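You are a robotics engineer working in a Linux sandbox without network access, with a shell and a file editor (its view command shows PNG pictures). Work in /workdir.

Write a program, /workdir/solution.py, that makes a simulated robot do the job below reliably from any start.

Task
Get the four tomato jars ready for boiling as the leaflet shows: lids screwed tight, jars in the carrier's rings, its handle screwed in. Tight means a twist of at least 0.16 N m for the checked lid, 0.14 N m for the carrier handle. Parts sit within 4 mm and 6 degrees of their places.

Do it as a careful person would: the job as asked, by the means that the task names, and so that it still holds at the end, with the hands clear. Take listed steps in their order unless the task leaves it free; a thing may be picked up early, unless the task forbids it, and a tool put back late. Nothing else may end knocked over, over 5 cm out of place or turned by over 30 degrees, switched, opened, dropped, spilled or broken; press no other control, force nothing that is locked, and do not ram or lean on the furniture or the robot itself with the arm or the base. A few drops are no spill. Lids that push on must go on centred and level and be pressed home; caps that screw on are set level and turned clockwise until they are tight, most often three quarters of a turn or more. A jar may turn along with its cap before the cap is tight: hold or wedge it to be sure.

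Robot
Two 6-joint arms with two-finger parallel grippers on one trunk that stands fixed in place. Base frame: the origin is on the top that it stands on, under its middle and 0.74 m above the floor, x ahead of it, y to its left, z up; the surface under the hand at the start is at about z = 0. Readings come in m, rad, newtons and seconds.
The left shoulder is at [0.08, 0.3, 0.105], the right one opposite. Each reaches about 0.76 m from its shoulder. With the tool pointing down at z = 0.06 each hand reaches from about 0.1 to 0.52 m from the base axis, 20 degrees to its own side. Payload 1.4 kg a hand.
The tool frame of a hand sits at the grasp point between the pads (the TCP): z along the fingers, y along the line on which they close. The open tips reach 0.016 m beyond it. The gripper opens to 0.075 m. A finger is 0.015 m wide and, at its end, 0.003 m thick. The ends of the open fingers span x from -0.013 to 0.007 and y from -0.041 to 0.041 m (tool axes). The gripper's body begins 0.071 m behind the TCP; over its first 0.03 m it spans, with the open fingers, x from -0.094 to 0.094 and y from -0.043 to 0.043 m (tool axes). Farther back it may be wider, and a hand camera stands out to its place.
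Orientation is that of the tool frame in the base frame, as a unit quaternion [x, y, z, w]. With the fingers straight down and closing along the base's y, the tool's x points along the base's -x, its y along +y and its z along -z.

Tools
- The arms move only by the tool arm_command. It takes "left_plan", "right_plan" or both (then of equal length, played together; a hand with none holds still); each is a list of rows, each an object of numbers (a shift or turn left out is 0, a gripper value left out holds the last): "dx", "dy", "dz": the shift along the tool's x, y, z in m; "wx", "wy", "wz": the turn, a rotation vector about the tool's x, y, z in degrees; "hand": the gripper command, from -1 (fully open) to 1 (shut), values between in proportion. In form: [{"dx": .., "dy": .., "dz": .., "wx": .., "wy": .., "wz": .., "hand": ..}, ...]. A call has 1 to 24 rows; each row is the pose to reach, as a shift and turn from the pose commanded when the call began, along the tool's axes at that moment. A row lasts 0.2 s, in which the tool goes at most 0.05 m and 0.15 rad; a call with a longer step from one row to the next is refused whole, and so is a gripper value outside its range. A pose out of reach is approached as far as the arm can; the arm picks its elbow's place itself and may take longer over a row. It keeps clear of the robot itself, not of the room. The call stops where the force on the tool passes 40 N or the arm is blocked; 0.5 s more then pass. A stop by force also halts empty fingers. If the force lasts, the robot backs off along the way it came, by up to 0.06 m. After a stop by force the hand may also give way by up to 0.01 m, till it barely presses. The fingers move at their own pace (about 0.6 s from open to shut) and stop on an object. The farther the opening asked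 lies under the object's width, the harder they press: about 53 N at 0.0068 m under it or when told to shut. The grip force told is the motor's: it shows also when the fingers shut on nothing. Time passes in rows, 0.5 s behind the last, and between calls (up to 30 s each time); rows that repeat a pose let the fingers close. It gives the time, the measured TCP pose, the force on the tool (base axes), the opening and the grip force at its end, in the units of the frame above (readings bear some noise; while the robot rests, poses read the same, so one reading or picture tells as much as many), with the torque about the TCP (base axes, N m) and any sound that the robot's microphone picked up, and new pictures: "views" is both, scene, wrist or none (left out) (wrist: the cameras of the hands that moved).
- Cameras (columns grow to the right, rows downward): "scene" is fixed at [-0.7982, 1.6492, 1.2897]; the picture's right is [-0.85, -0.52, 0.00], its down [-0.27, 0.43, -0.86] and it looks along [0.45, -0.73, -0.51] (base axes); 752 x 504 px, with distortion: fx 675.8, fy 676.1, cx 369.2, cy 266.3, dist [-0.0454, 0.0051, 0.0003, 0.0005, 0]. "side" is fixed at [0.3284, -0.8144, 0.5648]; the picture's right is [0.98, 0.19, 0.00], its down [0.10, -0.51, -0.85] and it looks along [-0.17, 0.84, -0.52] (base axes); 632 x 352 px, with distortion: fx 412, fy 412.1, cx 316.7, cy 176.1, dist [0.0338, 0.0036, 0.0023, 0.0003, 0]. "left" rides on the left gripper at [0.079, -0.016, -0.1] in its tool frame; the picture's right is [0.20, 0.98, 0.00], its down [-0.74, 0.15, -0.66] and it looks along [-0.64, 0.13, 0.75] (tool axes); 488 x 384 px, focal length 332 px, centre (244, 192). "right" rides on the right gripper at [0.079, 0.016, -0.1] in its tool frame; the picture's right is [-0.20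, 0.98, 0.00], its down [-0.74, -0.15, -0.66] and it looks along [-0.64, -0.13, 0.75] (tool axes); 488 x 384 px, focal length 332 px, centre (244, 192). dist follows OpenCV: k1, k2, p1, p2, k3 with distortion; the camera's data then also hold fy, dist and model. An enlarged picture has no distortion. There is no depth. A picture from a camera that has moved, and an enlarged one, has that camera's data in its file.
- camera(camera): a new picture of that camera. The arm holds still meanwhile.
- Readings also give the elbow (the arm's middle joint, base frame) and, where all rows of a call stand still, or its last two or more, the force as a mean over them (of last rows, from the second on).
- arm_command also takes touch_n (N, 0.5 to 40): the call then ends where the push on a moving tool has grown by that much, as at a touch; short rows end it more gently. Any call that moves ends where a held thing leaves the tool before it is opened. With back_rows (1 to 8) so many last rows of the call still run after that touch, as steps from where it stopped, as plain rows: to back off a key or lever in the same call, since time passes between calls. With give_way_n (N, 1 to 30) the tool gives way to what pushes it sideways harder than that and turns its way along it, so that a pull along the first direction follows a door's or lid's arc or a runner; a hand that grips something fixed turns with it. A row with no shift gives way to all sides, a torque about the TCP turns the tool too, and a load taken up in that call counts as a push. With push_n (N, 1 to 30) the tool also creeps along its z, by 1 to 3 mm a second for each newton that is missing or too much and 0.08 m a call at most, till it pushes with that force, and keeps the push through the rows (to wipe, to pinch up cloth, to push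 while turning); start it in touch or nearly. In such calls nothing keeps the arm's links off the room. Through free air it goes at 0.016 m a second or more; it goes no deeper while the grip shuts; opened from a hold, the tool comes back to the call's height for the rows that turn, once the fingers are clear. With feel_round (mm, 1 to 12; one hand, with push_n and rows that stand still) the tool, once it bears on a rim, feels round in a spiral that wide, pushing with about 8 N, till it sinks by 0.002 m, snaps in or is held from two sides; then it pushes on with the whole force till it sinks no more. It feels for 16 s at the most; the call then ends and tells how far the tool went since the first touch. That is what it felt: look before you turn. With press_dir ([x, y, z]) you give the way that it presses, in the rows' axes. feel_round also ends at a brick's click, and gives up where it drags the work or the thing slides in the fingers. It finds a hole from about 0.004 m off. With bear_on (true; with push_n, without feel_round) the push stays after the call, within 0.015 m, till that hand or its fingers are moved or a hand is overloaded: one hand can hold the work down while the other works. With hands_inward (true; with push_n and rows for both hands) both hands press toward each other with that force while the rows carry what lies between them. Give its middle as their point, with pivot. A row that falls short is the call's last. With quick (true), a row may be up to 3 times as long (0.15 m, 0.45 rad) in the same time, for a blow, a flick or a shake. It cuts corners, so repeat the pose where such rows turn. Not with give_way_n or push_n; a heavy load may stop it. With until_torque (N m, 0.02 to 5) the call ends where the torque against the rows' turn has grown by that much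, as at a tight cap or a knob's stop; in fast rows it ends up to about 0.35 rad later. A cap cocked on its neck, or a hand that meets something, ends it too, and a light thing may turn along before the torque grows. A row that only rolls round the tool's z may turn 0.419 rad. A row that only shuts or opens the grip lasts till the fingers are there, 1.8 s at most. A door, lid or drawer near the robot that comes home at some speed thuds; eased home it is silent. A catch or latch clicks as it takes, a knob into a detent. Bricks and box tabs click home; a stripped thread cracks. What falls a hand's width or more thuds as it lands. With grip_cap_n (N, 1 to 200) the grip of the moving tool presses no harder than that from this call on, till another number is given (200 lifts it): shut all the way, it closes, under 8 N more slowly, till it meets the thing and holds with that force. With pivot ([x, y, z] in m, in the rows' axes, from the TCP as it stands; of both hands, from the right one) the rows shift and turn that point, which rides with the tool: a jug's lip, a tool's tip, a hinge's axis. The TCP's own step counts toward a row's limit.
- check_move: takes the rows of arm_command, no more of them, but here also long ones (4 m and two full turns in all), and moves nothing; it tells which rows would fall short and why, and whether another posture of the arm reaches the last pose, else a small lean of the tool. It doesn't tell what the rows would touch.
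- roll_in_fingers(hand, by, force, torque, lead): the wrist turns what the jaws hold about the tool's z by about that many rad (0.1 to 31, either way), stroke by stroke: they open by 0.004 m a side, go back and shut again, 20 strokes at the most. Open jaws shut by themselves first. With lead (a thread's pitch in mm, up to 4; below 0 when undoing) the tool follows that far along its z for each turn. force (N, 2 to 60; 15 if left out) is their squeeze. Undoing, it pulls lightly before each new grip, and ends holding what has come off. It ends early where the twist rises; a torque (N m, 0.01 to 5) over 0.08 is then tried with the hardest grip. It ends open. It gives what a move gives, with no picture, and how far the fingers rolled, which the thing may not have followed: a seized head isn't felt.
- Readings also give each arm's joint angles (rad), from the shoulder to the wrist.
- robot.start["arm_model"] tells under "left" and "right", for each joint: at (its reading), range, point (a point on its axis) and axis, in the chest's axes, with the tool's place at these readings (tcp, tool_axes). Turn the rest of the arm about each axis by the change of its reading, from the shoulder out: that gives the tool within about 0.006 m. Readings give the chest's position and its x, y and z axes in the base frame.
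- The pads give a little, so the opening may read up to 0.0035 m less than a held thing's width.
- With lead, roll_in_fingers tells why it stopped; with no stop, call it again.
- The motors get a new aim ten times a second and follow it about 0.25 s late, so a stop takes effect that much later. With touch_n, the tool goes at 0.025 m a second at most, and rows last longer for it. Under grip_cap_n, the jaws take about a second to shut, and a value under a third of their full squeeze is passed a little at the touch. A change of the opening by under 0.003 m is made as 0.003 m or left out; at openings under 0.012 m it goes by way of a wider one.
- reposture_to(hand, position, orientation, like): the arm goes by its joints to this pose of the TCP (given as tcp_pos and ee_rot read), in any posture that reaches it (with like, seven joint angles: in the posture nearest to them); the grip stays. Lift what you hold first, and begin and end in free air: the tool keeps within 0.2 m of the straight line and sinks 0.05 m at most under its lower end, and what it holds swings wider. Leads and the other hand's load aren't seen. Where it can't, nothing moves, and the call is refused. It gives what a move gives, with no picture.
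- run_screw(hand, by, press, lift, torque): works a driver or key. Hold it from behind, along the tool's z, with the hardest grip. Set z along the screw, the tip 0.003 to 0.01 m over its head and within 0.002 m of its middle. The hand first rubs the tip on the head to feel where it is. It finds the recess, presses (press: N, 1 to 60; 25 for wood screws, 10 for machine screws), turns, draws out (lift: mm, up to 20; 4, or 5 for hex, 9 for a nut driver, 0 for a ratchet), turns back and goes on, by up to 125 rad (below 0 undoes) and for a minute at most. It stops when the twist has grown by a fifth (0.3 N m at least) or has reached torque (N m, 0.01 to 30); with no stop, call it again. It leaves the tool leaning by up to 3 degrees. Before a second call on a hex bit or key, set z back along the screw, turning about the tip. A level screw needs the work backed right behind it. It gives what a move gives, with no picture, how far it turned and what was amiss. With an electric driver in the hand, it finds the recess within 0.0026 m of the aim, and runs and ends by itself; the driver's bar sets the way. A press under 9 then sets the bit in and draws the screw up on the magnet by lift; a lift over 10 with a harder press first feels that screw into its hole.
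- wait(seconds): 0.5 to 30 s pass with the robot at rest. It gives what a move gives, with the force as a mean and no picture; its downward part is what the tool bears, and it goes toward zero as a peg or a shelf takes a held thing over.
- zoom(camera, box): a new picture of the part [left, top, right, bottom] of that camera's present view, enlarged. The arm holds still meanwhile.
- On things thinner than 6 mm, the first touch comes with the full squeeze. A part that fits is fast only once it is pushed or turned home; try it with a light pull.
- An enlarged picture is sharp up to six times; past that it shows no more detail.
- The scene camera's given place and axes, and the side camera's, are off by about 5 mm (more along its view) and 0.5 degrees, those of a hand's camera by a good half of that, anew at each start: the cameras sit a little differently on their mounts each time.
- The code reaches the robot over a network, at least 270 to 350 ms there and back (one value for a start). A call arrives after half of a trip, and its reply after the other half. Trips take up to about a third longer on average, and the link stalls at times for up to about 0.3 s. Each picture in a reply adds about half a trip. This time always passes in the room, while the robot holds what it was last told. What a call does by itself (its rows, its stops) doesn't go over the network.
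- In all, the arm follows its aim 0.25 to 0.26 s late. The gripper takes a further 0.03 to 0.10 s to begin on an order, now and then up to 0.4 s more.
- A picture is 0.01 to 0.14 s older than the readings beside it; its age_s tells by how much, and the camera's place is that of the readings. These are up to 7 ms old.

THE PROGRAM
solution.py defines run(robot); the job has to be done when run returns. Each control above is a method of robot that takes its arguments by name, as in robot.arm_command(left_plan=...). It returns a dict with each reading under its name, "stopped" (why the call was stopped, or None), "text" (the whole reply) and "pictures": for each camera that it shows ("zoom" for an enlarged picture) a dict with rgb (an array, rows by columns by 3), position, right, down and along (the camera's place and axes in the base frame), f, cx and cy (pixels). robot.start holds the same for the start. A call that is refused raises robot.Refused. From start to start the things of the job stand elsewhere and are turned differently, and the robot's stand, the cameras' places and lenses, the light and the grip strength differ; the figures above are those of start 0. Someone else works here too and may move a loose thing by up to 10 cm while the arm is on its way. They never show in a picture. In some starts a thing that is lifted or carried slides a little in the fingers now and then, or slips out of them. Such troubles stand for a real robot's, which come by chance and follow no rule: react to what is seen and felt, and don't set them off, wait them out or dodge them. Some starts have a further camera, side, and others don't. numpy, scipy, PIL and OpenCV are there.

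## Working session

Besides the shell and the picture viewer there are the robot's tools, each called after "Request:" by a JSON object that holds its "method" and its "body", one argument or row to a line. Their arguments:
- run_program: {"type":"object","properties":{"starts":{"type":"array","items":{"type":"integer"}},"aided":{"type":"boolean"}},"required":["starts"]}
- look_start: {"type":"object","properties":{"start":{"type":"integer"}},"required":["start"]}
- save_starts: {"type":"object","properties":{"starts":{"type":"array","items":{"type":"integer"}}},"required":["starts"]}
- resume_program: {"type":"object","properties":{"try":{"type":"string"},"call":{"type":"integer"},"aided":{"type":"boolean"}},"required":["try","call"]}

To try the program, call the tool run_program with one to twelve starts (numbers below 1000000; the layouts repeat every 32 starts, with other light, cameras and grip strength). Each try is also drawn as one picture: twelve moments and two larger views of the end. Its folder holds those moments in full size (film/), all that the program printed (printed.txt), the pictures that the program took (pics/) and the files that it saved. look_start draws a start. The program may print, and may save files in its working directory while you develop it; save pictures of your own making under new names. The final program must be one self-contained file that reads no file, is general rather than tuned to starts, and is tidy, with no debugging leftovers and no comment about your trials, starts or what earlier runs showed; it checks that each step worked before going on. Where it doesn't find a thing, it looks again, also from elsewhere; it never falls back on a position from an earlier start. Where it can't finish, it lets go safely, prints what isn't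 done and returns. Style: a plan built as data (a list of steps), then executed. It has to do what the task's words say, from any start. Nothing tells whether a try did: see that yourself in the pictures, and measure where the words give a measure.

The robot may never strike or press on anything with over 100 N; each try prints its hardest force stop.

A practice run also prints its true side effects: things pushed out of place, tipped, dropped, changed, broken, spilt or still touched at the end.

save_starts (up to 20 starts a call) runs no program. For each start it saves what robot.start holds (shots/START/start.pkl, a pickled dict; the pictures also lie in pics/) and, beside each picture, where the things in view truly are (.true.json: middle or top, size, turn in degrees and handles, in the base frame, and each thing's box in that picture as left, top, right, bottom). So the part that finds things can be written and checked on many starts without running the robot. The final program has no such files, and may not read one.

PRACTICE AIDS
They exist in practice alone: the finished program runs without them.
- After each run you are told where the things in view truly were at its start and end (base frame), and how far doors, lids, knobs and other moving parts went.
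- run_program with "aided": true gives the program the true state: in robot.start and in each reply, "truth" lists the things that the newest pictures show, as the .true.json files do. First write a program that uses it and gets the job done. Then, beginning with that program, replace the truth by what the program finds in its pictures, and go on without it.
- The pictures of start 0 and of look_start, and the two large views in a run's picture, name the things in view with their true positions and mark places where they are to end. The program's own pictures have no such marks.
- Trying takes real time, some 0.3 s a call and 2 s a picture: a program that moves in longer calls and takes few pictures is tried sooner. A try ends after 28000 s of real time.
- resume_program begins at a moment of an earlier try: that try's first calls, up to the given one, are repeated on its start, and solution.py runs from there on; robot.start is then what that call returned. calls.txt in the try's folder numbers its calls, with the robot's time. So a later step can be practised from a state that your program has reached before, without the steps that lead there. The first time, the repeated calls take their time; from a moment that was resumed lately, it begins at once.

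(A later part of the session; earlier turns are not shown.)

```bash
cd /workdir; cat > tools_dump2.py <<'E'
import json,pickle,sys,glob,os
import numpy as np
for s in range(32):
    st=pickle.load(open(f'shots/{s}/start.pkl','rb'))
    t=json.load(open(f'shots/{s}/pics/000_scene.true.json'))
    f=lambda o:'(%.2f %.2f%s)'%(o['centre'][0],o['centre'][1],'' if o['tilt']<3 else ' z%.3f t%d y%d'%(o['centre'][2],o['tilt'],o['yaw']))
    g=lambda n:' '.join(f(o) for o in t['things'] if o['name']==n)
    c=[o for o in t['things'] if o['name']=='jar carrier'][0]
    print(s,'C',g('jar carrier'),c['yaw'],'Leaf',g('preserves leaflet'),'side',np.round(st['pictures']['side']['position'],1) if 'side' in st['pictures'] else None)
    print('   J',g('tomato jar'),'\n   L',g('checked lid'),'H',g('carrier handle'))
E
python3 tools_dump2.py
```

```text
0 C (0.36 -0.01) 177.0 Leaf (0.59 0.03) side [ 0.3 -0.8  0.6]
   J (0.30 0.34) (0.24 0.20) (0.41 0.37) (0.45 0.12 z0.027 t90 y2) 
   L (0.25 -0.18) (0.15 -0.22) (0.38 -0.17) (0.30 -0.28) H (0.46 -0.26 z0.020 t83 y-143)
1 C (0.33 0.14) -95.0 Leaf (0.60 0.11) side [ 0.  -0.7  0.4]
   J (0.21 0.42) (0.24 0.30) (0.39 0.46) (0.43 0.33) 
   L (0.32 -0.02 z0.014 t18 y-75) (0.21 -0.23) (0.43 -0.03 z0.015 t20 y87) (0.32 -0.23) H (0.31 -0.10 z0.024 t88 y128)
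2 C (0.34 0.03) -90.0 Leaf (0.59 0.05) side [-0.2 -1.1  0.5]
   J (0.15 0.29 z0.027 t90 y-89) (0.34 0.12 z0.040 t67 y3) (0.35 0.34) (0.43 0.20) 
   L (0.26 -0.19) (0.15 -0.19) (0.39 -0.23) (0.39 -0.33 z0.014 t18 y87) H (0.41 -0.13 z0.019 t93 y88)
3 C (0.34 0.13) -90.0 Leaf (0.59 0.10) side [-0.8 -1.7  1. ]
   J (0.30 0.45) (0.23 0.36) (0.33 0.37) (0.41 0.37) 
   L (0.26 -0.02 z0.015 t20 y-96) (0.07 -0.12) (0.45 -0.21 z0.015 t20 y-2) (0.34 -0.17) H (0.40 -0.02 z0.020 t83 y178)
4 C (0.31 0.12) -104.0 Leaf (0.59 0.13) side [-0.9 -1.   0.8]
   J (0.31 0.54 z0.027 t90 y0) (0.22 0.34) (0.31 0.34) (0.42 0.33) 
   L (0.36 -0.07) (0.20 -0.22 z0.012 t13 y-94) (0.45 -0.07) (0.39 -0.22) H (0.46 -0.17 z0.024 t88 y96)
5 C (0.35 0.12) -69.0 Leaf (0.59 0.13) side [-0.6 -0.7  0.5]
   J (0.21 0.48) (0.24 0.30) (0.34 0.44) (0.34 0.36) 
   L (0.24 -0.07) (0.27 -0.22) (0.36 -0.09) (0.43 -0.23 z0.014 t19 y-59) H (0.45 -0.12 z0.020 t83 y-40)
6 C (0.29 0.02) 179.0 Leaf (0.59 0.04) side [-0.3 -1.1  0.4]
   J (0.42 0.34) (0.34 0.14 z0.029 t88 y-164) (0.15 0.29 z0.028 t90 y-94) (0.31 0.28) 
   L (0.21 -0.15) (0.22 -0.24) (0.44 -0.13) (0.45 -0.30 z0.015 t20 y-14) H (0.36 -0.25 z0.024 t88 y-40)
7 C (0.32 -0.14) 171.0 Leaf (0.55 -0.12) side [-0.4  0.7  0.4]
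   J (0.22 0.20) (0.12 -0.09 z0.028 t90 y-76) (0.33 0.20) (0.24 0.08) 
   L (0.16 -0.28 z0.013 t15 y122) (0.03 -0.45) (0.40 -0.32) (0.29 -0.47) H (0.38 -0.40 z0.020 t83 y-47)
8 C (0.33 0.13) -86.0 Leaf (0.59 0.13) side [-0.1  0.9  0.5]
   J (0.25 0.47) (0.21 0.36) (0.38 0.39) (0.35 0.29) 
   L (0.36 -0.22 z0.015 t20 y-111) (0.15 -0.10) (0.43 -0.02) (0.46 -0.19) H (0.33 -0.01 z0.024 t88 y79)
9 C (0.32 0.07) 178.0 Leaf (0.55 0.07) side [-0.2  0.9  0.6]
   J (0.26 0.30) (0.17 0.24) (0.35 0.48 z0.027 t90 y-175) (0.38 0.22) 
   L (0.17 -0.10) (0.07 -0.15) (0.27 -0.12) (0.25 -0.28) H (0.42 -0.26 z0.019 t93 y1)
10 C (0.37 0.01) 13.0 Leaf (0.60 0.03) side [-0.6 -0.8  0.6]
   J (0.31 0.33) (0.21 0.24) (0.41 0.42 z0.027 t90 y-179) (0.36 0.20) 
   L (0.20 -0.12 z0.012 t13 y-94) (0.22 -0.33 z0.013 t16 y59) (0.43 -0.17) (0.33 -0.23) H (0.44 -0.27 z0.020 t83 y-100)
11 C (0.36 0.10) -179.0 Leaf (0.60 0.02) side [-0.9  1.8  0.8]
   J (0.24 0.42) (0.29 0.27) (0.35 0.38) (0.38 0.28) 
   L (0.21 -0.13 z0.014 t17 y-69) (0.22 -0.24 z0.015 t20 y7) (0.36 -0.12) (0.44 -0.23) H (0.28 -0.09 z0.020 t83 y100)
12 C (0.35 0.14) 7.0 Leaf (0.59 0.13) side [-1.  -1.   0.7]
   J (0.30 0.55 z0.027 t90 y175) (0.26 0.31) (0.42 0.45) (0.41 0.30) 
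   L (0.25 -0.07) (0.11 -0.13) (0.34 -0.06) (0.36 -0.23 z0.016 t22 y-79) H (0.45 -0.16 z0.020 t83 y-20)
13 C (0.35 0.09) 74.0 Leaf (0.60 0.06) side [-0.5 -1.4  0.4]
   J (0.28 0.50 z0.027 t90 y-3) (0.30 0.27) (0.25 0.35) (0.41 0.26) 
   L (0.20 -0.15 z0.014 t17 y-91) (0.24 -0.25) (0.45 -0.08 z0.013 t16 y104) (0.37 -0.24) H (0.47 -0.23 z0.020 t83 y-36)
14 C (0.34 0.03) -90.0 Leaf (0.59 0.03) side [-0.5 -1.   0.5]
   J (0.26 0.37) (0.26 0.26) (0.39 0.23) (0.25 0.14 z0.028 t90 y152) 
   L (0.45 -0.33 z0.014 t20 y104) (0.26 -0.23) (0.42 -0.13) (0.35 -0.22) H (0.37 -0.33 z0.020 t83 y-76)
15 C (0.28 0.07) 99.0 Leaf (0.59 0.08) side [ 0.4 -0.8  0.5]
   J (0.22 0.40) (0.28 0.23) (0.22 0.31) (0.42 0.26) 
   L (0.31 -0.19) (0.23 -0.18) (0.42 -0.10) (0.44 -0.24) H (0.37 -0.23 z0.019 t93 y-146)
16 C (0.38 0.14) -4.0 Leaf (0.59 0.13) side [0.3 1.  0.5]
   J (0.21 0.40) (0.27 0.30) (0.34 0.54 z0.028 t90 y4) (0.35 0.32) 
   L (0.27 -0.01 z0.013 t17 y-161) (0.21 -0.16) (0.41 -0.02 z0.015 t20 y148) (0.35 -0.18) H (0.20 -0.03 z0.014 t88 y-122)
17 C (0.29 -0.09) 171.0 Leaf (0.60 -0.07) side [ 0.4 -1.3  0.4]
   J (0.23 0.23) (0.23 0.10) (0.38 0.21) (0.34 0.09) 
   L (0.24 -0.27) (0.21 -0.37) (0.42 -0.29) (0.45 -0.43) H (0.38 -0.40 z0.024 t88 y11)
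18 C (0.28 0.14) -168.0 Leaf (0.59 0.13) side [0.1 1.  0.4]
   J (0.22 0.42) (0.25 0.31) (0.42 0.45) (0.42 0.32) 
   L (0.25 -0.09) (0.19 -0.18 z0.013 t15 y-25) (0.34 -0.09) (0.47 -0.14 z0.013 t17 y-96) H (0.44 -0.23 z0.019 t93 y-6)
19 C (0.25 -0.09) -21.0 Leaf (0.58 -0.07) side [-0.3 -1.2  0.5]
   J (0.22 0.21) (0.34 0.13) (0.38 0.24) (0.44 0.08) 
   L (0.21 -0.28) (0.14 -0.41) (0.30 -0.42) (0.43 -0.40) H (0.31 -0.30 z0.024 t88 y-161)
20 C (0.24 -0.10) -84.0 Leaf (0.59 -0.10) side [ 1.3 -0.6  0.7]
   J (0.23 0.24) (0.15 0.03 z0.027 t90 y132) (0.34 0.34 z0.027 t90 y0) (0.34 0.20) 
   L (0.20 -0.27 z0.014 t18 y-20) (0.28 -0.42) (0.33 -0.29) (0.43 -0.41) H (0.42 -0.26 z0.019 t93 y159)
21 C (0.32 0.05) -93.0 Leaf (0.59 0.04) side [-0.4  0.6  0.5]
   J (0.21 0.28) (0.13 0.14 z0.028 t90 y-107) (0.43 0.31) (0.36 0.25) 
   L (0.34 -0.22) (0.21 -0.33 z0.013 t16 y110) (0.30 -0.14) (0.46 -0.28 z0.013 t17 y-152) H (0.38 -0.12 z0.019 t93 y145)
22 C (0.26 0.03) 15.0 Leaf (0.59 0.01) side [-0.4 -1.   0.6]
   J (0.30 0.33) (0.21 0.37) (0.42 0.32) (0.38 0.21) 
   L (0.40 -0.33) (0.22 -0.25) (0.20 -0.17) (0.41 -0.17) H (0.38 -0.26 z0.024 t88 y1)
23 C (0.33 -0.01) -97.0 Leaf (0.59 -0.01) side [-0.6 -0.9  0.5]
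   J (0.31 0.28) (0.31 0.15) (0.43 0.31) (0.42 0.15) 
   L (0.45 -0.33) (0.28 -0.31) (0.24 -0.19) (0.35 -0.38 z0.014 t19 y89) H (0.45 -0.20 z0.019 t93 y75)
24 C (0.24 0.15) -86.0 Leaf  side [-0.4 -0.9  0.7]
   J (0.23 0.46) (0.23 0.38) (0.36 0.47) (0.41 0.32) 
   L (0.29 -0.05) (0.15 -0.10) (0.39 -0.05) (0.34 -0.23) H (0.47 -0.21 z0.015 t89 y-31)
25 C (0.28 0.12) 55.0 Leaf (0.59 0.13) side [-0.6 -0.9  0.4]
   J (0.30 0.42) (0.26 0.32) (0.41 0.46) (0.40 0.33) 
   L (0.23 -0.06) (0.15 -0.18) (0.45 -0.09) (0.37 -0.09) H (0.45 -0.21 z0.019 t93 y-42)
26 C (0.26 0.07) -83.0 Leaf (0.55 0.08) side [-0.3  1.2  0.5]
   J (0.25 0.40) (0.25 0.29) (0.39 0.42) (0.36 0.28) 
   L (0.20 -0.09) (0.16 -0.24 z0.013 t17 y91) (0.34 -0.12) (0.33 -0.27 z0.015 t21 y18) H (0.42 -0.21 z0.020 t83 y-61)
27 C (0.24 0.12) 176.0 Leaf (0.59 0.15) side [-0.7 -0.8  0.4]
   J (0.26 0.54 z0.027 t90 y-177) (0.21 0.35) (0.42 0.42) (0.39 0.31) 
   L (0.22 -0.06) (0.06 -0.11) (0.35 -0.12) (0.37 -0.21) H (0.43 -0.02 z0.019 t93 y58)
28 C (0.30 0.14) 167.0 Leaf (0.60 0.15) side [-0.5  1.1  0.5]
   J (0.30 0.47) (0.24 0.33) (0.40 0.45) (0.39 0.34) 
   L (0.20 -0.02 z0.012 t13 y-3) (0.16 -0.16) (0.43 -0.23 z0.014 t18 y-77) (0.34 -0.01 z0.013 t17 y99) H (0.34 -0.14 z0.024 t88 y101)
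29 C (0.24 0.10) -87.0 Leaf (0.59 0.10) side [-0.4 -0.9  0.7]
   J (0.14 0.34 z0.028 t90 y89) (0.34 0.38) (0.44 0.55 z0.027 t90 y-3) (0.36 0.21 z0.028 t90 y178) 
   L (0.25 -0.07) (0.22 -0.21 z0.015 t20 y-97) (0.43 -0.13 z0.017 t3 y-121) (0.30 -0.18) H (0.43 -0.22 z0.019 t93 y-35)
30 C (0.34 0.03) -90.0 Leaf (0.59 0.03) side [ 0.  -0.8  0.3]
   J (0.22 0.32) (0.20 0.19) (0.36 0.43 z0.028 t90 y-3) (0.38 0.26) 
   L (0.26 -0.12 z0.014 t18 y170) (0.21 -0.23 z0.014 t18 y-37) (0.35 -0.18) (0.41 -0.28) H (0.42 -0.14 z0.020 t83 y-169)
31 C (0.38 0.02) 93.0 Leaf (0.59 0.03) side [-0.6 -0.8  0.6]
   J (0.30 0.33) (0.28 0.11 z0.027 t90 y158) (0.43 0.35) (0.39 0.19) 
   L (0.23 -0.13) (0.23 -0.28) (0.44 -0.13 z0.015 t20 y-56) (0.39 -0.29) H (0.34 -0.18 z0.024 t88 y92)
```

```bash
cd /workdir; mkdir -p v; cat > mont.py <<'E'
import sys,cv2,numpy as np
def mont(ims,cols,out,w=None,labels=None):
    ims=[cv2.imread(i) if isinstance(i,str) else i for i in ims]
    if w: ims=[cv2.resize(i,(w,int(i.shape[0]*w/i.shape[1])),interpolation=cv2.INTER_AREA if w<i.shape[1] else cv2.INTER_CUBIC) for i in ims]
    H=max(i.shape[0] for i in ims);W=max(i.shape[1] for i in ims)
    rows=(len(ims)+cols-1)//cols
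    o=np.zeros((rows*H,cols*W,3),np.uint8)
    for k,i in enumerate(ims):
        i=i.copy()
        if labels: cv2.putText(i,str(labels[k]),(3,14),0,0.5,(0,255,255),1,cv2.LINE_AA)
        o[k//cols*H:k//cols*H+i.shape[0],k%cols*W:k%cols*W+i.shape[1]]=i
    cv2.imwrite(out,o)
if __name__=='__main__':
    import os
    mont(sys.argv[4:],int(sys.argv[2]),sys.argv[1],int(sys.argv[3]) or None,[os.path.basename(a)[:-4] for a in sys.argv[4:]])
E
python3 mont.py v/a.png 2 0 shots/{2,3,6,8}/pics/000_scene.png
```

```text
(no output)
```

View /workdir/v/a.png

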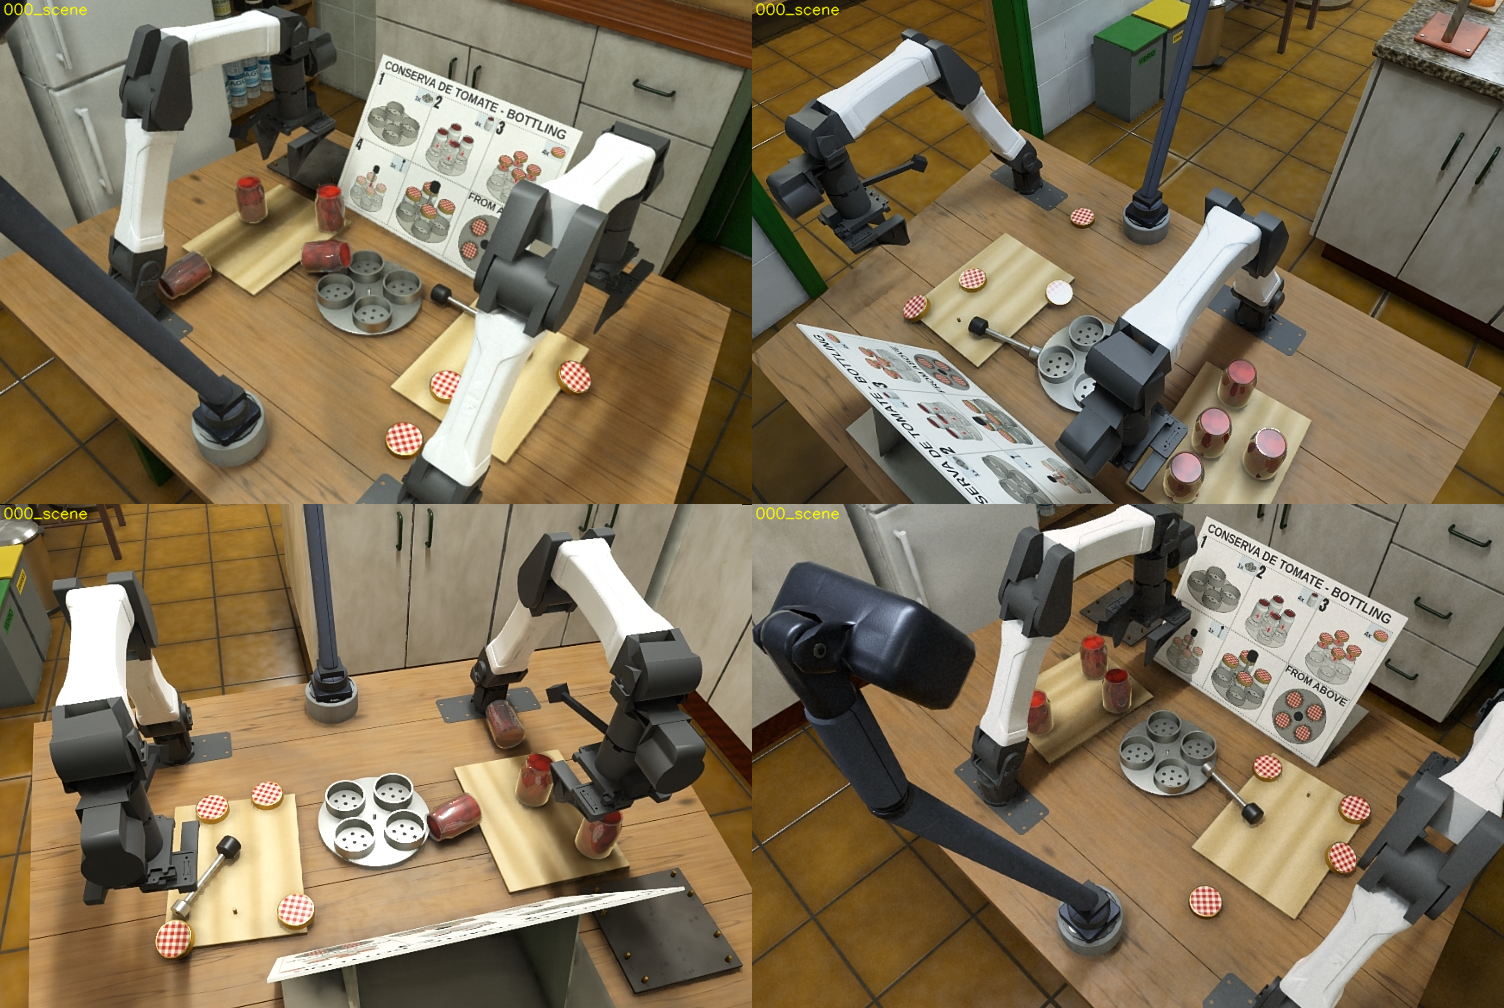

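```bash
cd /workdir; cat > solution.py <<'E'
import time, os, sys
def run(robot):
    print(dir(robot)); print(os.getcwd(), sys.version, os.cpu_count())
    for cam,box in [('scene',[400,0,680,270]),('scene',[430,20,560,150]),('scene',[520,70,660,200]),('scene',[400,100,540,220]),('scene',[500,150,630,270]),('scene',[355,195,480,300]),('scene',[440,240,540,330]),('scene',[300,120,400,220]),('scene',[570,280,640,380])]:
        r=robot.zoom(camera=cam,box=box)
        print(r['text'],{k:(v if k!='rgb' else v.shape) for k,v in r['pictures']['zoom'].items()}, list(r))
E
```

```text
(no output)
```

Request:
{"method": "run_program", "body": {
  "starts": [8],
  "aided": true
}}

```text
start 8: the program ran to its end; ended at 5 s after 9 calls; force stops 0; side effects: none; picture: runs/003_start8/film.png
truly, at the start (base frame, m): jar carrier middle [0.328, 0.134, 0.016], turned -86.0 degrees; tomato jar middle [0.252, 0.469, 0.051], turned -118.0 degrees; tomato jar middle [0.206, 0.357, 0.051], turned 138.0 degrees; tomato jar middle [0.384, 0.386, 0.051], turned 58.0 degrees; tomato jar middle [0.351, 0.288, 0.051], turned -145.0 degrees; checked lid middle [0.363, -0.22, 0.015], turned -111.0 degrees; checked lid middle [0.151, -0.105, 0.006], turned -136.0 degrees; checked lid middle [0.426, -0.023, 0.016], turned 87.0 degrees; checked lid middle [0.46, -0.186, 0.016], turned 101.0 degrees; carrier handle middle [0.334, -0.01, 0.024], turned 79.0 degrees; jar board middle [0.3, 0.363, 0.005], turned -97.0 degrees; lid board middle [0.346, -0.116, 0.011], turned -86.0 degrees; preserves leaflet middle [0.595, 0.127, 0.133], turned -90.0 degrees; trivet base middle [0.575, 0.467, 0.011], turned -90.0 degrees
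truly, at the end (base frame, m): jar carrier middle [0.328, 0.134, 0.016], turned -86.0 degrees; tomato jar middle [0.252, 0.469, 0.051], turned -118.0 degrees; tomato jar middle [0.206, 0.357, 0.051], turned 138.0 degrees; tomato jar middle [0.384, 0.386, 0.051], turned 58.0 degrees; tomato jar middle [0.351, 0.288, 0.051], turned -145.0 degrees; checked lid middle [0.363, -0.22, 0.015], turned -111.0 degrees; checked lid middle [0.151, -0.105, 0.006], turned -136.0 degrees; checked lid middle [0.426, -0.023, 0.016], turned 87.0 degrees; checked lid middle [0.46, -0.186, 0.016], turned 101.0 degrees; carrier handle middle [0.334, -0.01, 0.024], turned 79.0 degrees; jar board middle [0.3, 0.363, 0.005], turned -97.0 degrees; lid board middle [0.346, -0.116, 0.011], turned -86.0 degrees; preserves leaflet middle [0.595, 0.127, 0.133], turned -90.0 degrees; trivet base middle [0.575, 0.467, 0.011], turned -90.0 degrees
': 0.095, 'rgb': (503, 752, 3)} ['stopped', 'text', '3.79 times; it has an f, cx and cy of its own', 'truth', 'pictures']
4.16 times; it has an f, cx and cy of its own {'position': array([-0.2098, -0.2766,  0.9041]), 'right': array([ 0.7003, -0.7139,  0.    ]), 'down': array([-0.5804, -0.5694, -0.5822]), 'along': array([ 0.4156,  0.4077, -0.8131]), 'f': 2458.8, 'cx': -45.6, 'cy': 696.0, 'age_s': 0.093, 'rgb': (503, 752, 3)} ['stopped', 'text', '4.16 times; it has an f, cx and cy of its own', 'truth', 'pictures']
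4.16 times; it has an f, cx and cy of its own {'position': array([-0.2098, -0.2766,  0.9041]), 'right': array([ 0.7003, -0.7139,  0.    ]), 'down': array([-0.5804, -0.5694, -0.5822]), 'along': array([ 0.4156,  0.4077, -0.8131]), 'f': 2458.8, 'cx': -444.1, 'cy': 488.1, 'age_s': 0.074, 'rgb': (503, 752, 3)} ['stopped', 'text', '4.16 times; it has an f, cx and cy of its own', 'truth', 'pictures']
4.78 times; it has an f, cx and cy of its own {'position': array([-0.2098, -0.2766,  0.9041]), 'right': array([ 0.7003, -0.7139,  0.    ]), 'down': array([-0.5804, -0.5694, -0.5822]), 'along': array([ 0.4156,  0.4077, -0.8131]), 'f': 2829.9, 'cx': 144.4, 'cy': 341.8, 'age_s': 0.102, 'rgb': (503, 752, 3)} ['stopped', 'text', '4.78 times; it has an f, cx and cy of its own', 'truth', 'pictures']
5.57 times; it has an f, cx and cy of its own {'position': array([-0.2098, -0.2766,  0.9041]), 'right': array([ 0.7003, -0.7139,  0.    ]), 'down': array([-0.5804, -0.5694, -0.5822]), 'along': array([ 0.4156,  0.4077, -0.8131]), 'f': 3297.5, 'cx': -299.5, 'cy': 147.3, 'age_s': 0.08, 'rgb': (503, 752, 3)} ['stopped', 'text', '5.57 times; it has an f, cx and cy of its own', 'truth', 'pictures']
5.01 times; it has an f, cx and cy of its own {'position': array([-0.2098, -0.2766,  0.9041]), 'right': array([ 0.7003, -0.7139,  0.    ]), 'down': array([-0.5804, -0.5694, -0.5822]), 'along': array([ 0.4156,  0.4077, -0.8131]), 'f': 2965.1, 'cx': 472.5, 'cy': 735.6, 'age_s': 0.067, 'rgb': (503, 752, 3)} ['stopped', 'text', '5.01 times; it has an f, cx and cy of its own', 'truth', 'pictures']
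4.98 times; it has an f, cx and cy of its own {'position': array([-0.2098, -0.2766,  0.9041]), 'right': array([ 0.7003, -0.7139,  0.    ]), 'down': array([-0.5804, -0.5694, -0.5822]), 'along': array([ 0.4156,  0.4077, -0.8131]), 'f': 2944.7, 'cx': -807.4, 'cy': -68.3, 'age_s': 0.065, 'rgb': (503, 752, 3)} ['stopped', 'text', '4.98 times; it has an f, cx and cy of its own', 'truth', 'pictures']
```

```bash
cd /workdir; ls -R runs/003_start8 | head -70; head -c 1500 runs/003_start8/printed.txt; cat runs/003_start8/calls.txt; python3 mont.py v/a.png 2 0 runs/003_start8/pics/00[1-4]*zoom*.png;  python3 mont.py v/b.png 2 0 runs/003_start8/pics/00[6-9]*zoom*.png
```

```text
runs/003_start8:
calls.txt
film
film.png
pics
printed.txt
solution.py

runs/003_start8/film:
00_0s.png
01_0s.png
02_0s.png
03_0s.png
04_0s.png
05_0s.png
06_5s.png
07_5s.png
08_5s.png
09_5s.png
10_5s.png
11_5s.png

runs/003_start8/pics:
000_left.json
000_left.png
000_right.json
000_right.png
000_scene.json
000_scene.png
000_side.json
000_side.png
001_zoom.json
001_zoom.png
002_zoom.json
002_zoom.png
003_zoom.json
003_zoom.png
004_zoom.json
004_zoom.png
005_zoom.json
005_zoom.png
006_zoom.json
006_zoom.png
007_zoom.json
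007_zoom.png
008_zoom.json
008_zoom.png
009_zoom.json
009_zoom.png
['Refused', '__class__', '__copy__', '__deepcopy__', '__delattr__', '__dict__', '__dir__', '__doc__', '__eq__', '__firstlineno__', '__format__', '__ge__', '__getattr__', '__getattribute__', '__getstate__', '__gt__', '__hash__', '__init__', '__init_subclass__', '__le__', '__lt__', '__module__', '__ne__', '__new__', '__reduce__', '__reduce_ex__', '__repr__', '__setattr__', '__sizeof__', '__static_attributes__', '__str__', '__subclasshook__', '__weakref__', '_answer', '_n', 'start']
/workdir/runs/003_start8 3.13.15 (main, Aug  5 2026, 12:25:43) [GCC 15.3.0] 2
1.83 times; it has an f, cx and cy of its own {'position': array([-0.2098, -0.2766,  0.9041]), 'right': array([ 0.7003, -0.7139,  0.    ]), 'down': array([-0.5804, -0.5694, -0.5822]), 'along': array([ 0.4156,  0.4077, -0.8131]), 'f': 1080.4, 'cx': 58.0, 'cy': 496.7, 'age_s': 0.126, 'rgb': (503, 752, 3)} ['stopped', 'text', '1.83 times; it has an f, cx and cy of its own', 'truth', 'pictures']
3.79 times; it has an f, cx and cy of its own {'position': array([-0.2098, -0.2766,  0.9041]), 'right': array([ 0.7003, -0.7139,  0.    ]), 'down': array([-0.5804, -0.5694, -0.5822]), 'along': array([ 0.4156,  0.4077, -0.8131]), 'f': 2242.4, 'cx': -105.6, 'cy': 944.9, 'age_s': 0.087, 'rgb': (503, 752, 3)} ['stopped', 'text', '3.79 times; it has an f, cx and cy of its own', 'truth', 'pictures']
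3.79 times; it has an f, cx and cy of its own {'position': array([-0.2098, -0.2766,  0.9041]), 'right': array([ 0.7003, -0.7139,  0.    ]), 'down1 0.2 s zoom
2 0.8 s zoom
3 1.3 s zoom
4 1.9 s zoom
5 2.4 s zoom
6 3.0 s zoom
7 3.5 s zoom
8 4.0 s zoom
9 4.5 s zoom
```

View /workdir/v/a.png

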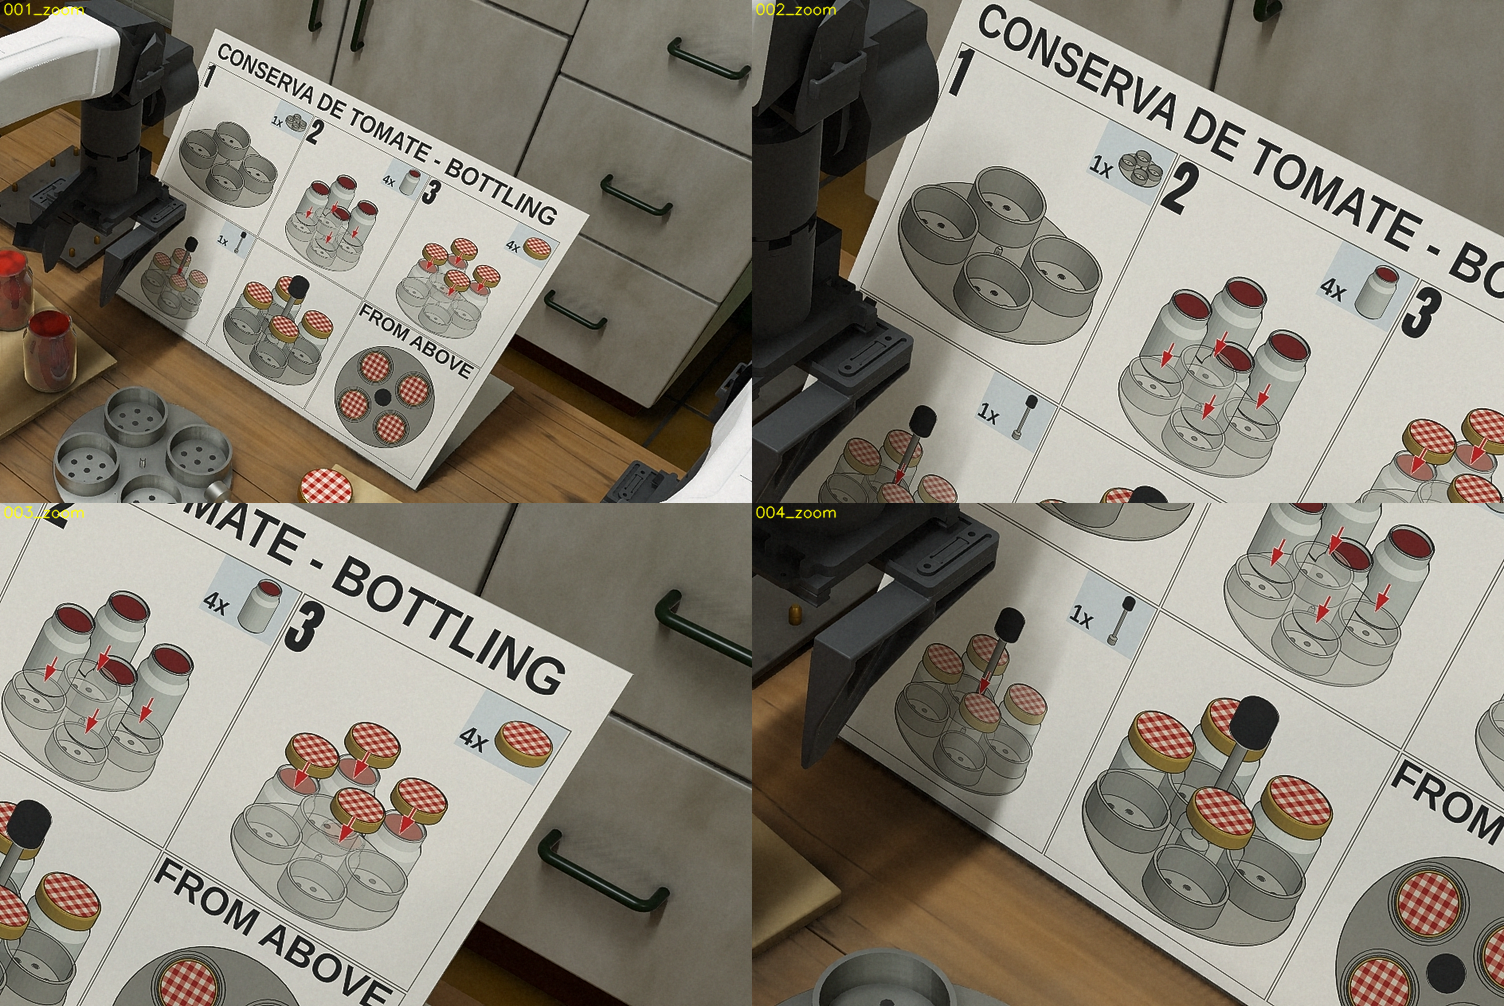

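View /workdir/v/b.png

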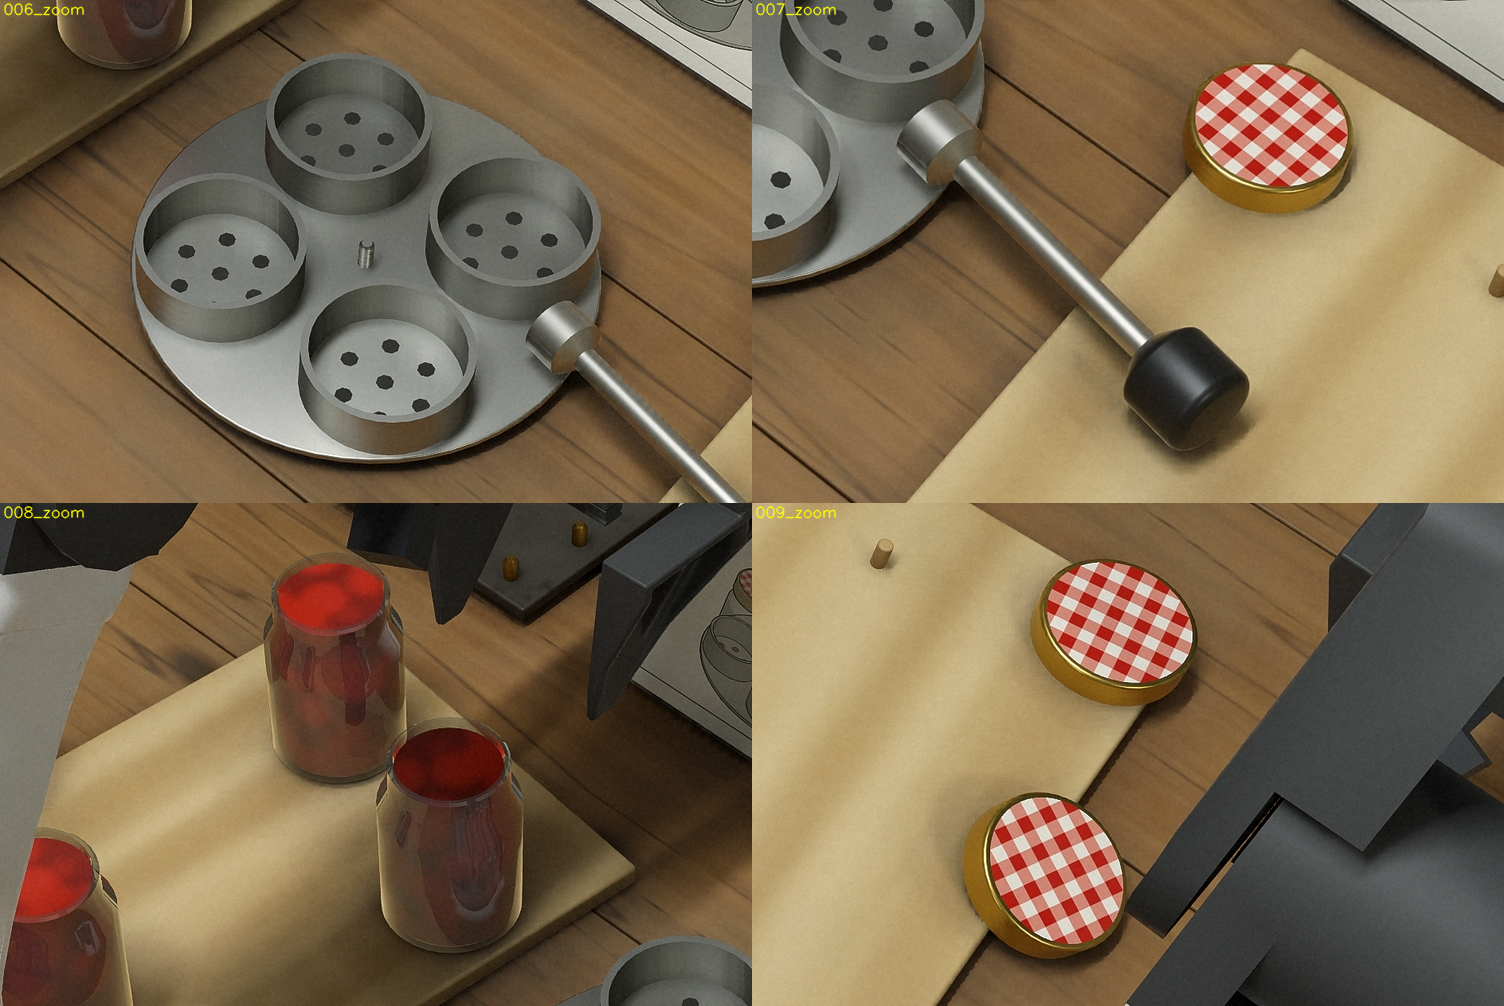

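View /workdir/runs/003_start8/film.png

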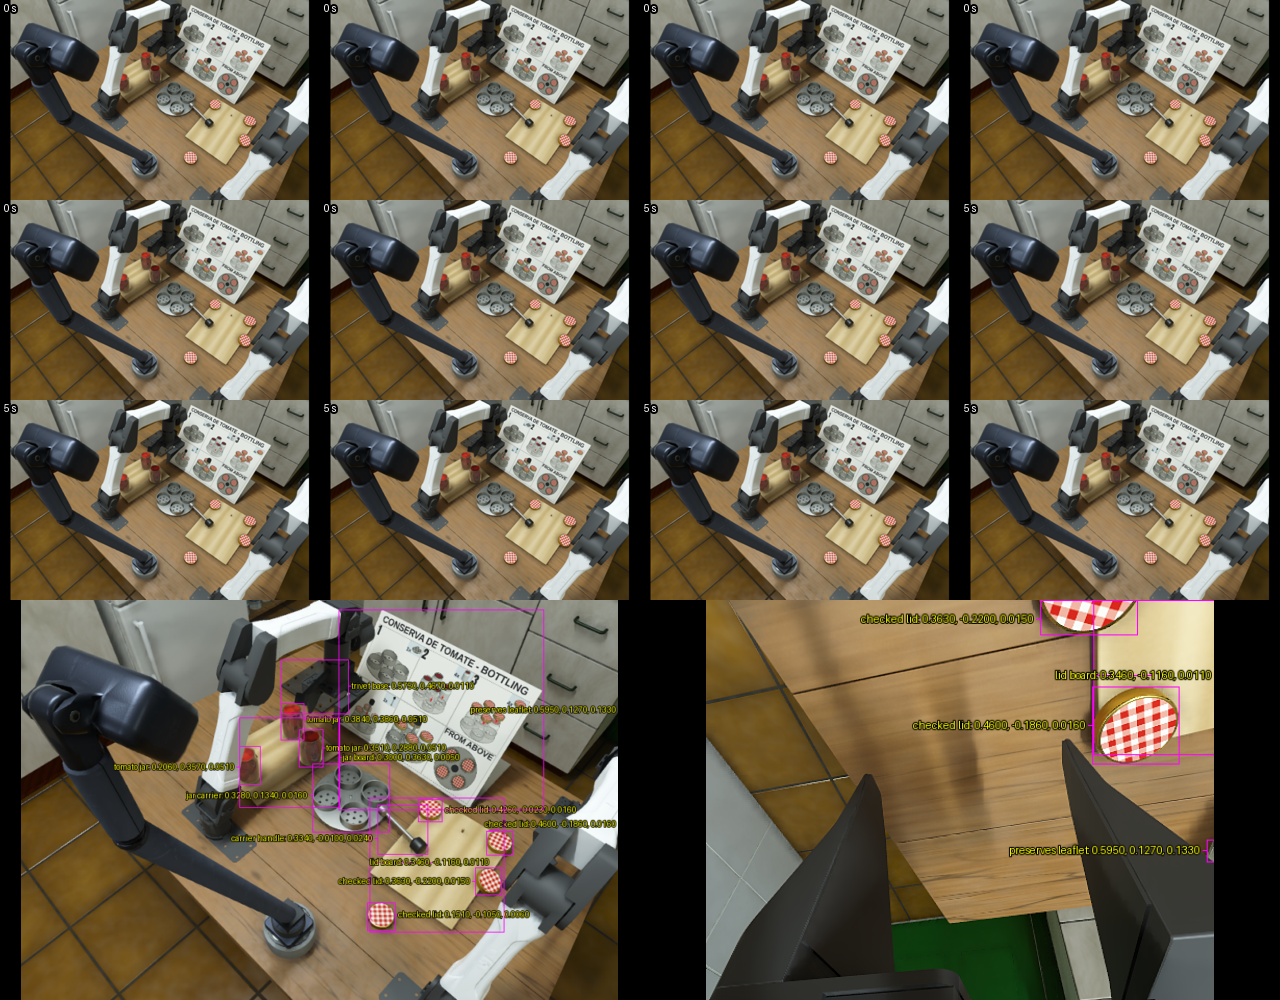

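```bash
cd /workdir; mkdir -p dev; cat > dev/kin0.py <<'E'
import pickle,numpy as np
from scipy.spatial.transform import Rotation as Rot
np.set_printoptions(precision=4,suppress=True,linewidth=160)
def fk(m,q):
    R=np.eye(3);p=np.zeros(3);pts=[];axs=[]
    for i in range(7):
        a=np.array(m['axis'][i]);c=np.array(m['point'][i])
        pts.append(R@c+p);axs.append(R@a)
        if np.linalg.norm(a)<.5: continue
        r=Rot.from_rotvec(a/np.linalg.norm(a)*(q[i]-m['at'][i])).as_matrix()
        p=p+R@(c-r@c);R=R@r
    return R@m['tcp']+p,R@np.array(m['tool_axes']).T,np.array(pts),np.array(axs)
if __name__=='__main__':
  for s in [0,3,24]:
    st=pickle.load(open(f'shots/{s}/start.pkl','rb'))
    for h in ['left','right']:
        m=st['arm_model'][h]
        p,R,pts,axs=fk(m,[0,0,0,np.pi/2,np.pi/2,np.pi/2,0])
        print(s,h,p,R.ravel());print(np.c_[pts,axs])
E
python3 dev/kin0.py; python3 mont.py v/a.png 2 0 shots/{7,24,20,29}/pics/000_scene.png
```

```text
0 left [0.281  0.3    0.0838] [-1.      0.0001  0.0001  0.0001  1.      0.0001 -0.0001  0.0001 -1.    ]
[[ 0.06    0.3    -0.0409  0.      0.     -1.    ]
 [ 0.08    0.3     0.      0.0001  1.      0.    ]
 [ 0.08    0.3     0.      0.      0.      0.    ]
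 [ 0.08    0.3     0.264   0.0001  1.      0.    ]
 [ 0.325   0.3     0.324   0.0001  1.      0.    ]
 [ 0.3645  0.3     0.25    1.     -0.0001  0.    ]
 [ 0.325   0.3     0.2147 -0.0001 -0.0001  1.    ]]
0 right [ 0.281  -0.3     0.0838] [-1.     -0.     -0.0001 -0.0001  1.     -0.0001  0.     -0.0001 -1.    ]
[[ 0.06   -0.3    -0.0409  0.      0.      1.    ]
 [ 0.08   -0.3     0.     -0.      1.      0.    ]
 [ 0.08   -0.3     0.      0.      0.      0.    ]
 [ 0.08   -0.2999  0.264  -0.      1.     -0.    ]
 [ 0.325  -0.3     0.3241 -0.      1.      0.    ]
 [ 0.3645 -0.3     0.2501 -1.     -0.      0.0001]
 [ 0.325  -0.3     0.2148 -0.0001 -0.0001 -1.    ]]
3 left [0.281  0.3    0.0837] [-1.     -0.     -0.0001 -0.0001  1.      0.      0.      0.     -1.    ]
[[ 0.06    0.3    -0.0409  0.      0.     -1.    ]
 [ 0.08    0.3     0.     -0.0001  1.      0.    ]
 [ 0.08    0.3     0.      0.      0.      0.    ]
 [ 0.08    0.2999  0.2641 -0.0001  1.     -0.    ]
 [ 0.325   0.3     0.3241 -0.0001  1.      0.    ]
 [ 0.3645  0.3001  0.25    1.      0.0001 -0.0001]
 [ 0.325   0.3     0.2147  0.0001 -0.      1.    ]]
3 right [ 0.2809 -0.3     0.0838] [-1.     -0.      0.     -0.0001  1.      0.     -0.0001  0.     -1.    ]
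[[ 0.06   -0.3    -0.0409  0.      0.      1.    ]
 [ 0.08   -0.3     0.     -0.0001  1.      0.    ]
 [ 0.08   -0.3     0.      0.      0.      0.    ]
 [ 0.08   -0.3     0.264  -0.0001  1.     -0.    ]
 [ 0.325  -0.2999  0.324  -0.0001  1.     -0.    ]
 [ 0.3645 -0.3     0.25   -1.     -0.0001 -0.    ]
 [ 0.325  -0.2999  0.2147  0.      0.     -1.    ]]
24 left [0.2811 0.3    0.0837] [-1.      0.0001 -0.0001  0.0002  1.     -0.      0.      0.0001 -1.    ]
[[ 0.06    0.3    -0.0409  0.      0.     -1.    ]
 [ 0.08    0.3    -0.      0.0001  1.      0.    ]
 [ 0.08    0.3    -0.      0.      0.      0.    ]
 [ 0.0801  0.3     0.2641  0.0001  1.      0.    ]
 [ 0.325   0.2999  0.324   0.0001  1.     -0.    ]
 [ 0.3646  0.3     0.25    1.     -0.0001 -0.    ]
 [ 0.325   0.3     0.2147  0.0001  0.      1.    ]]
24 right [ 0.281  -0.3     0.0838] [-1.      0.0002  0.0001  0.0001  1.      0.     -0.0001  0.0001 -1.    ]
[[ 0.06   -0.3    -0.0409  0.      0.      1.    ]
 [ 0.08   -0.3    -0.      0.      1.      0.    ]
 [ 0.08   -0.3    -0.      0.      0.      0.    ]
 [ 0.08   -0.3     0.264   0.      1.     -0.    ]
 [ 0.325  -0.3     0.3241  0.      1.     -0.    ]
 [ 0.3645 -0.3     0.2501 -1.      0.     -0.0001]
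 [ 0.325  -0.3001  0.2148  0.0001  0.     -1.    ]]
```

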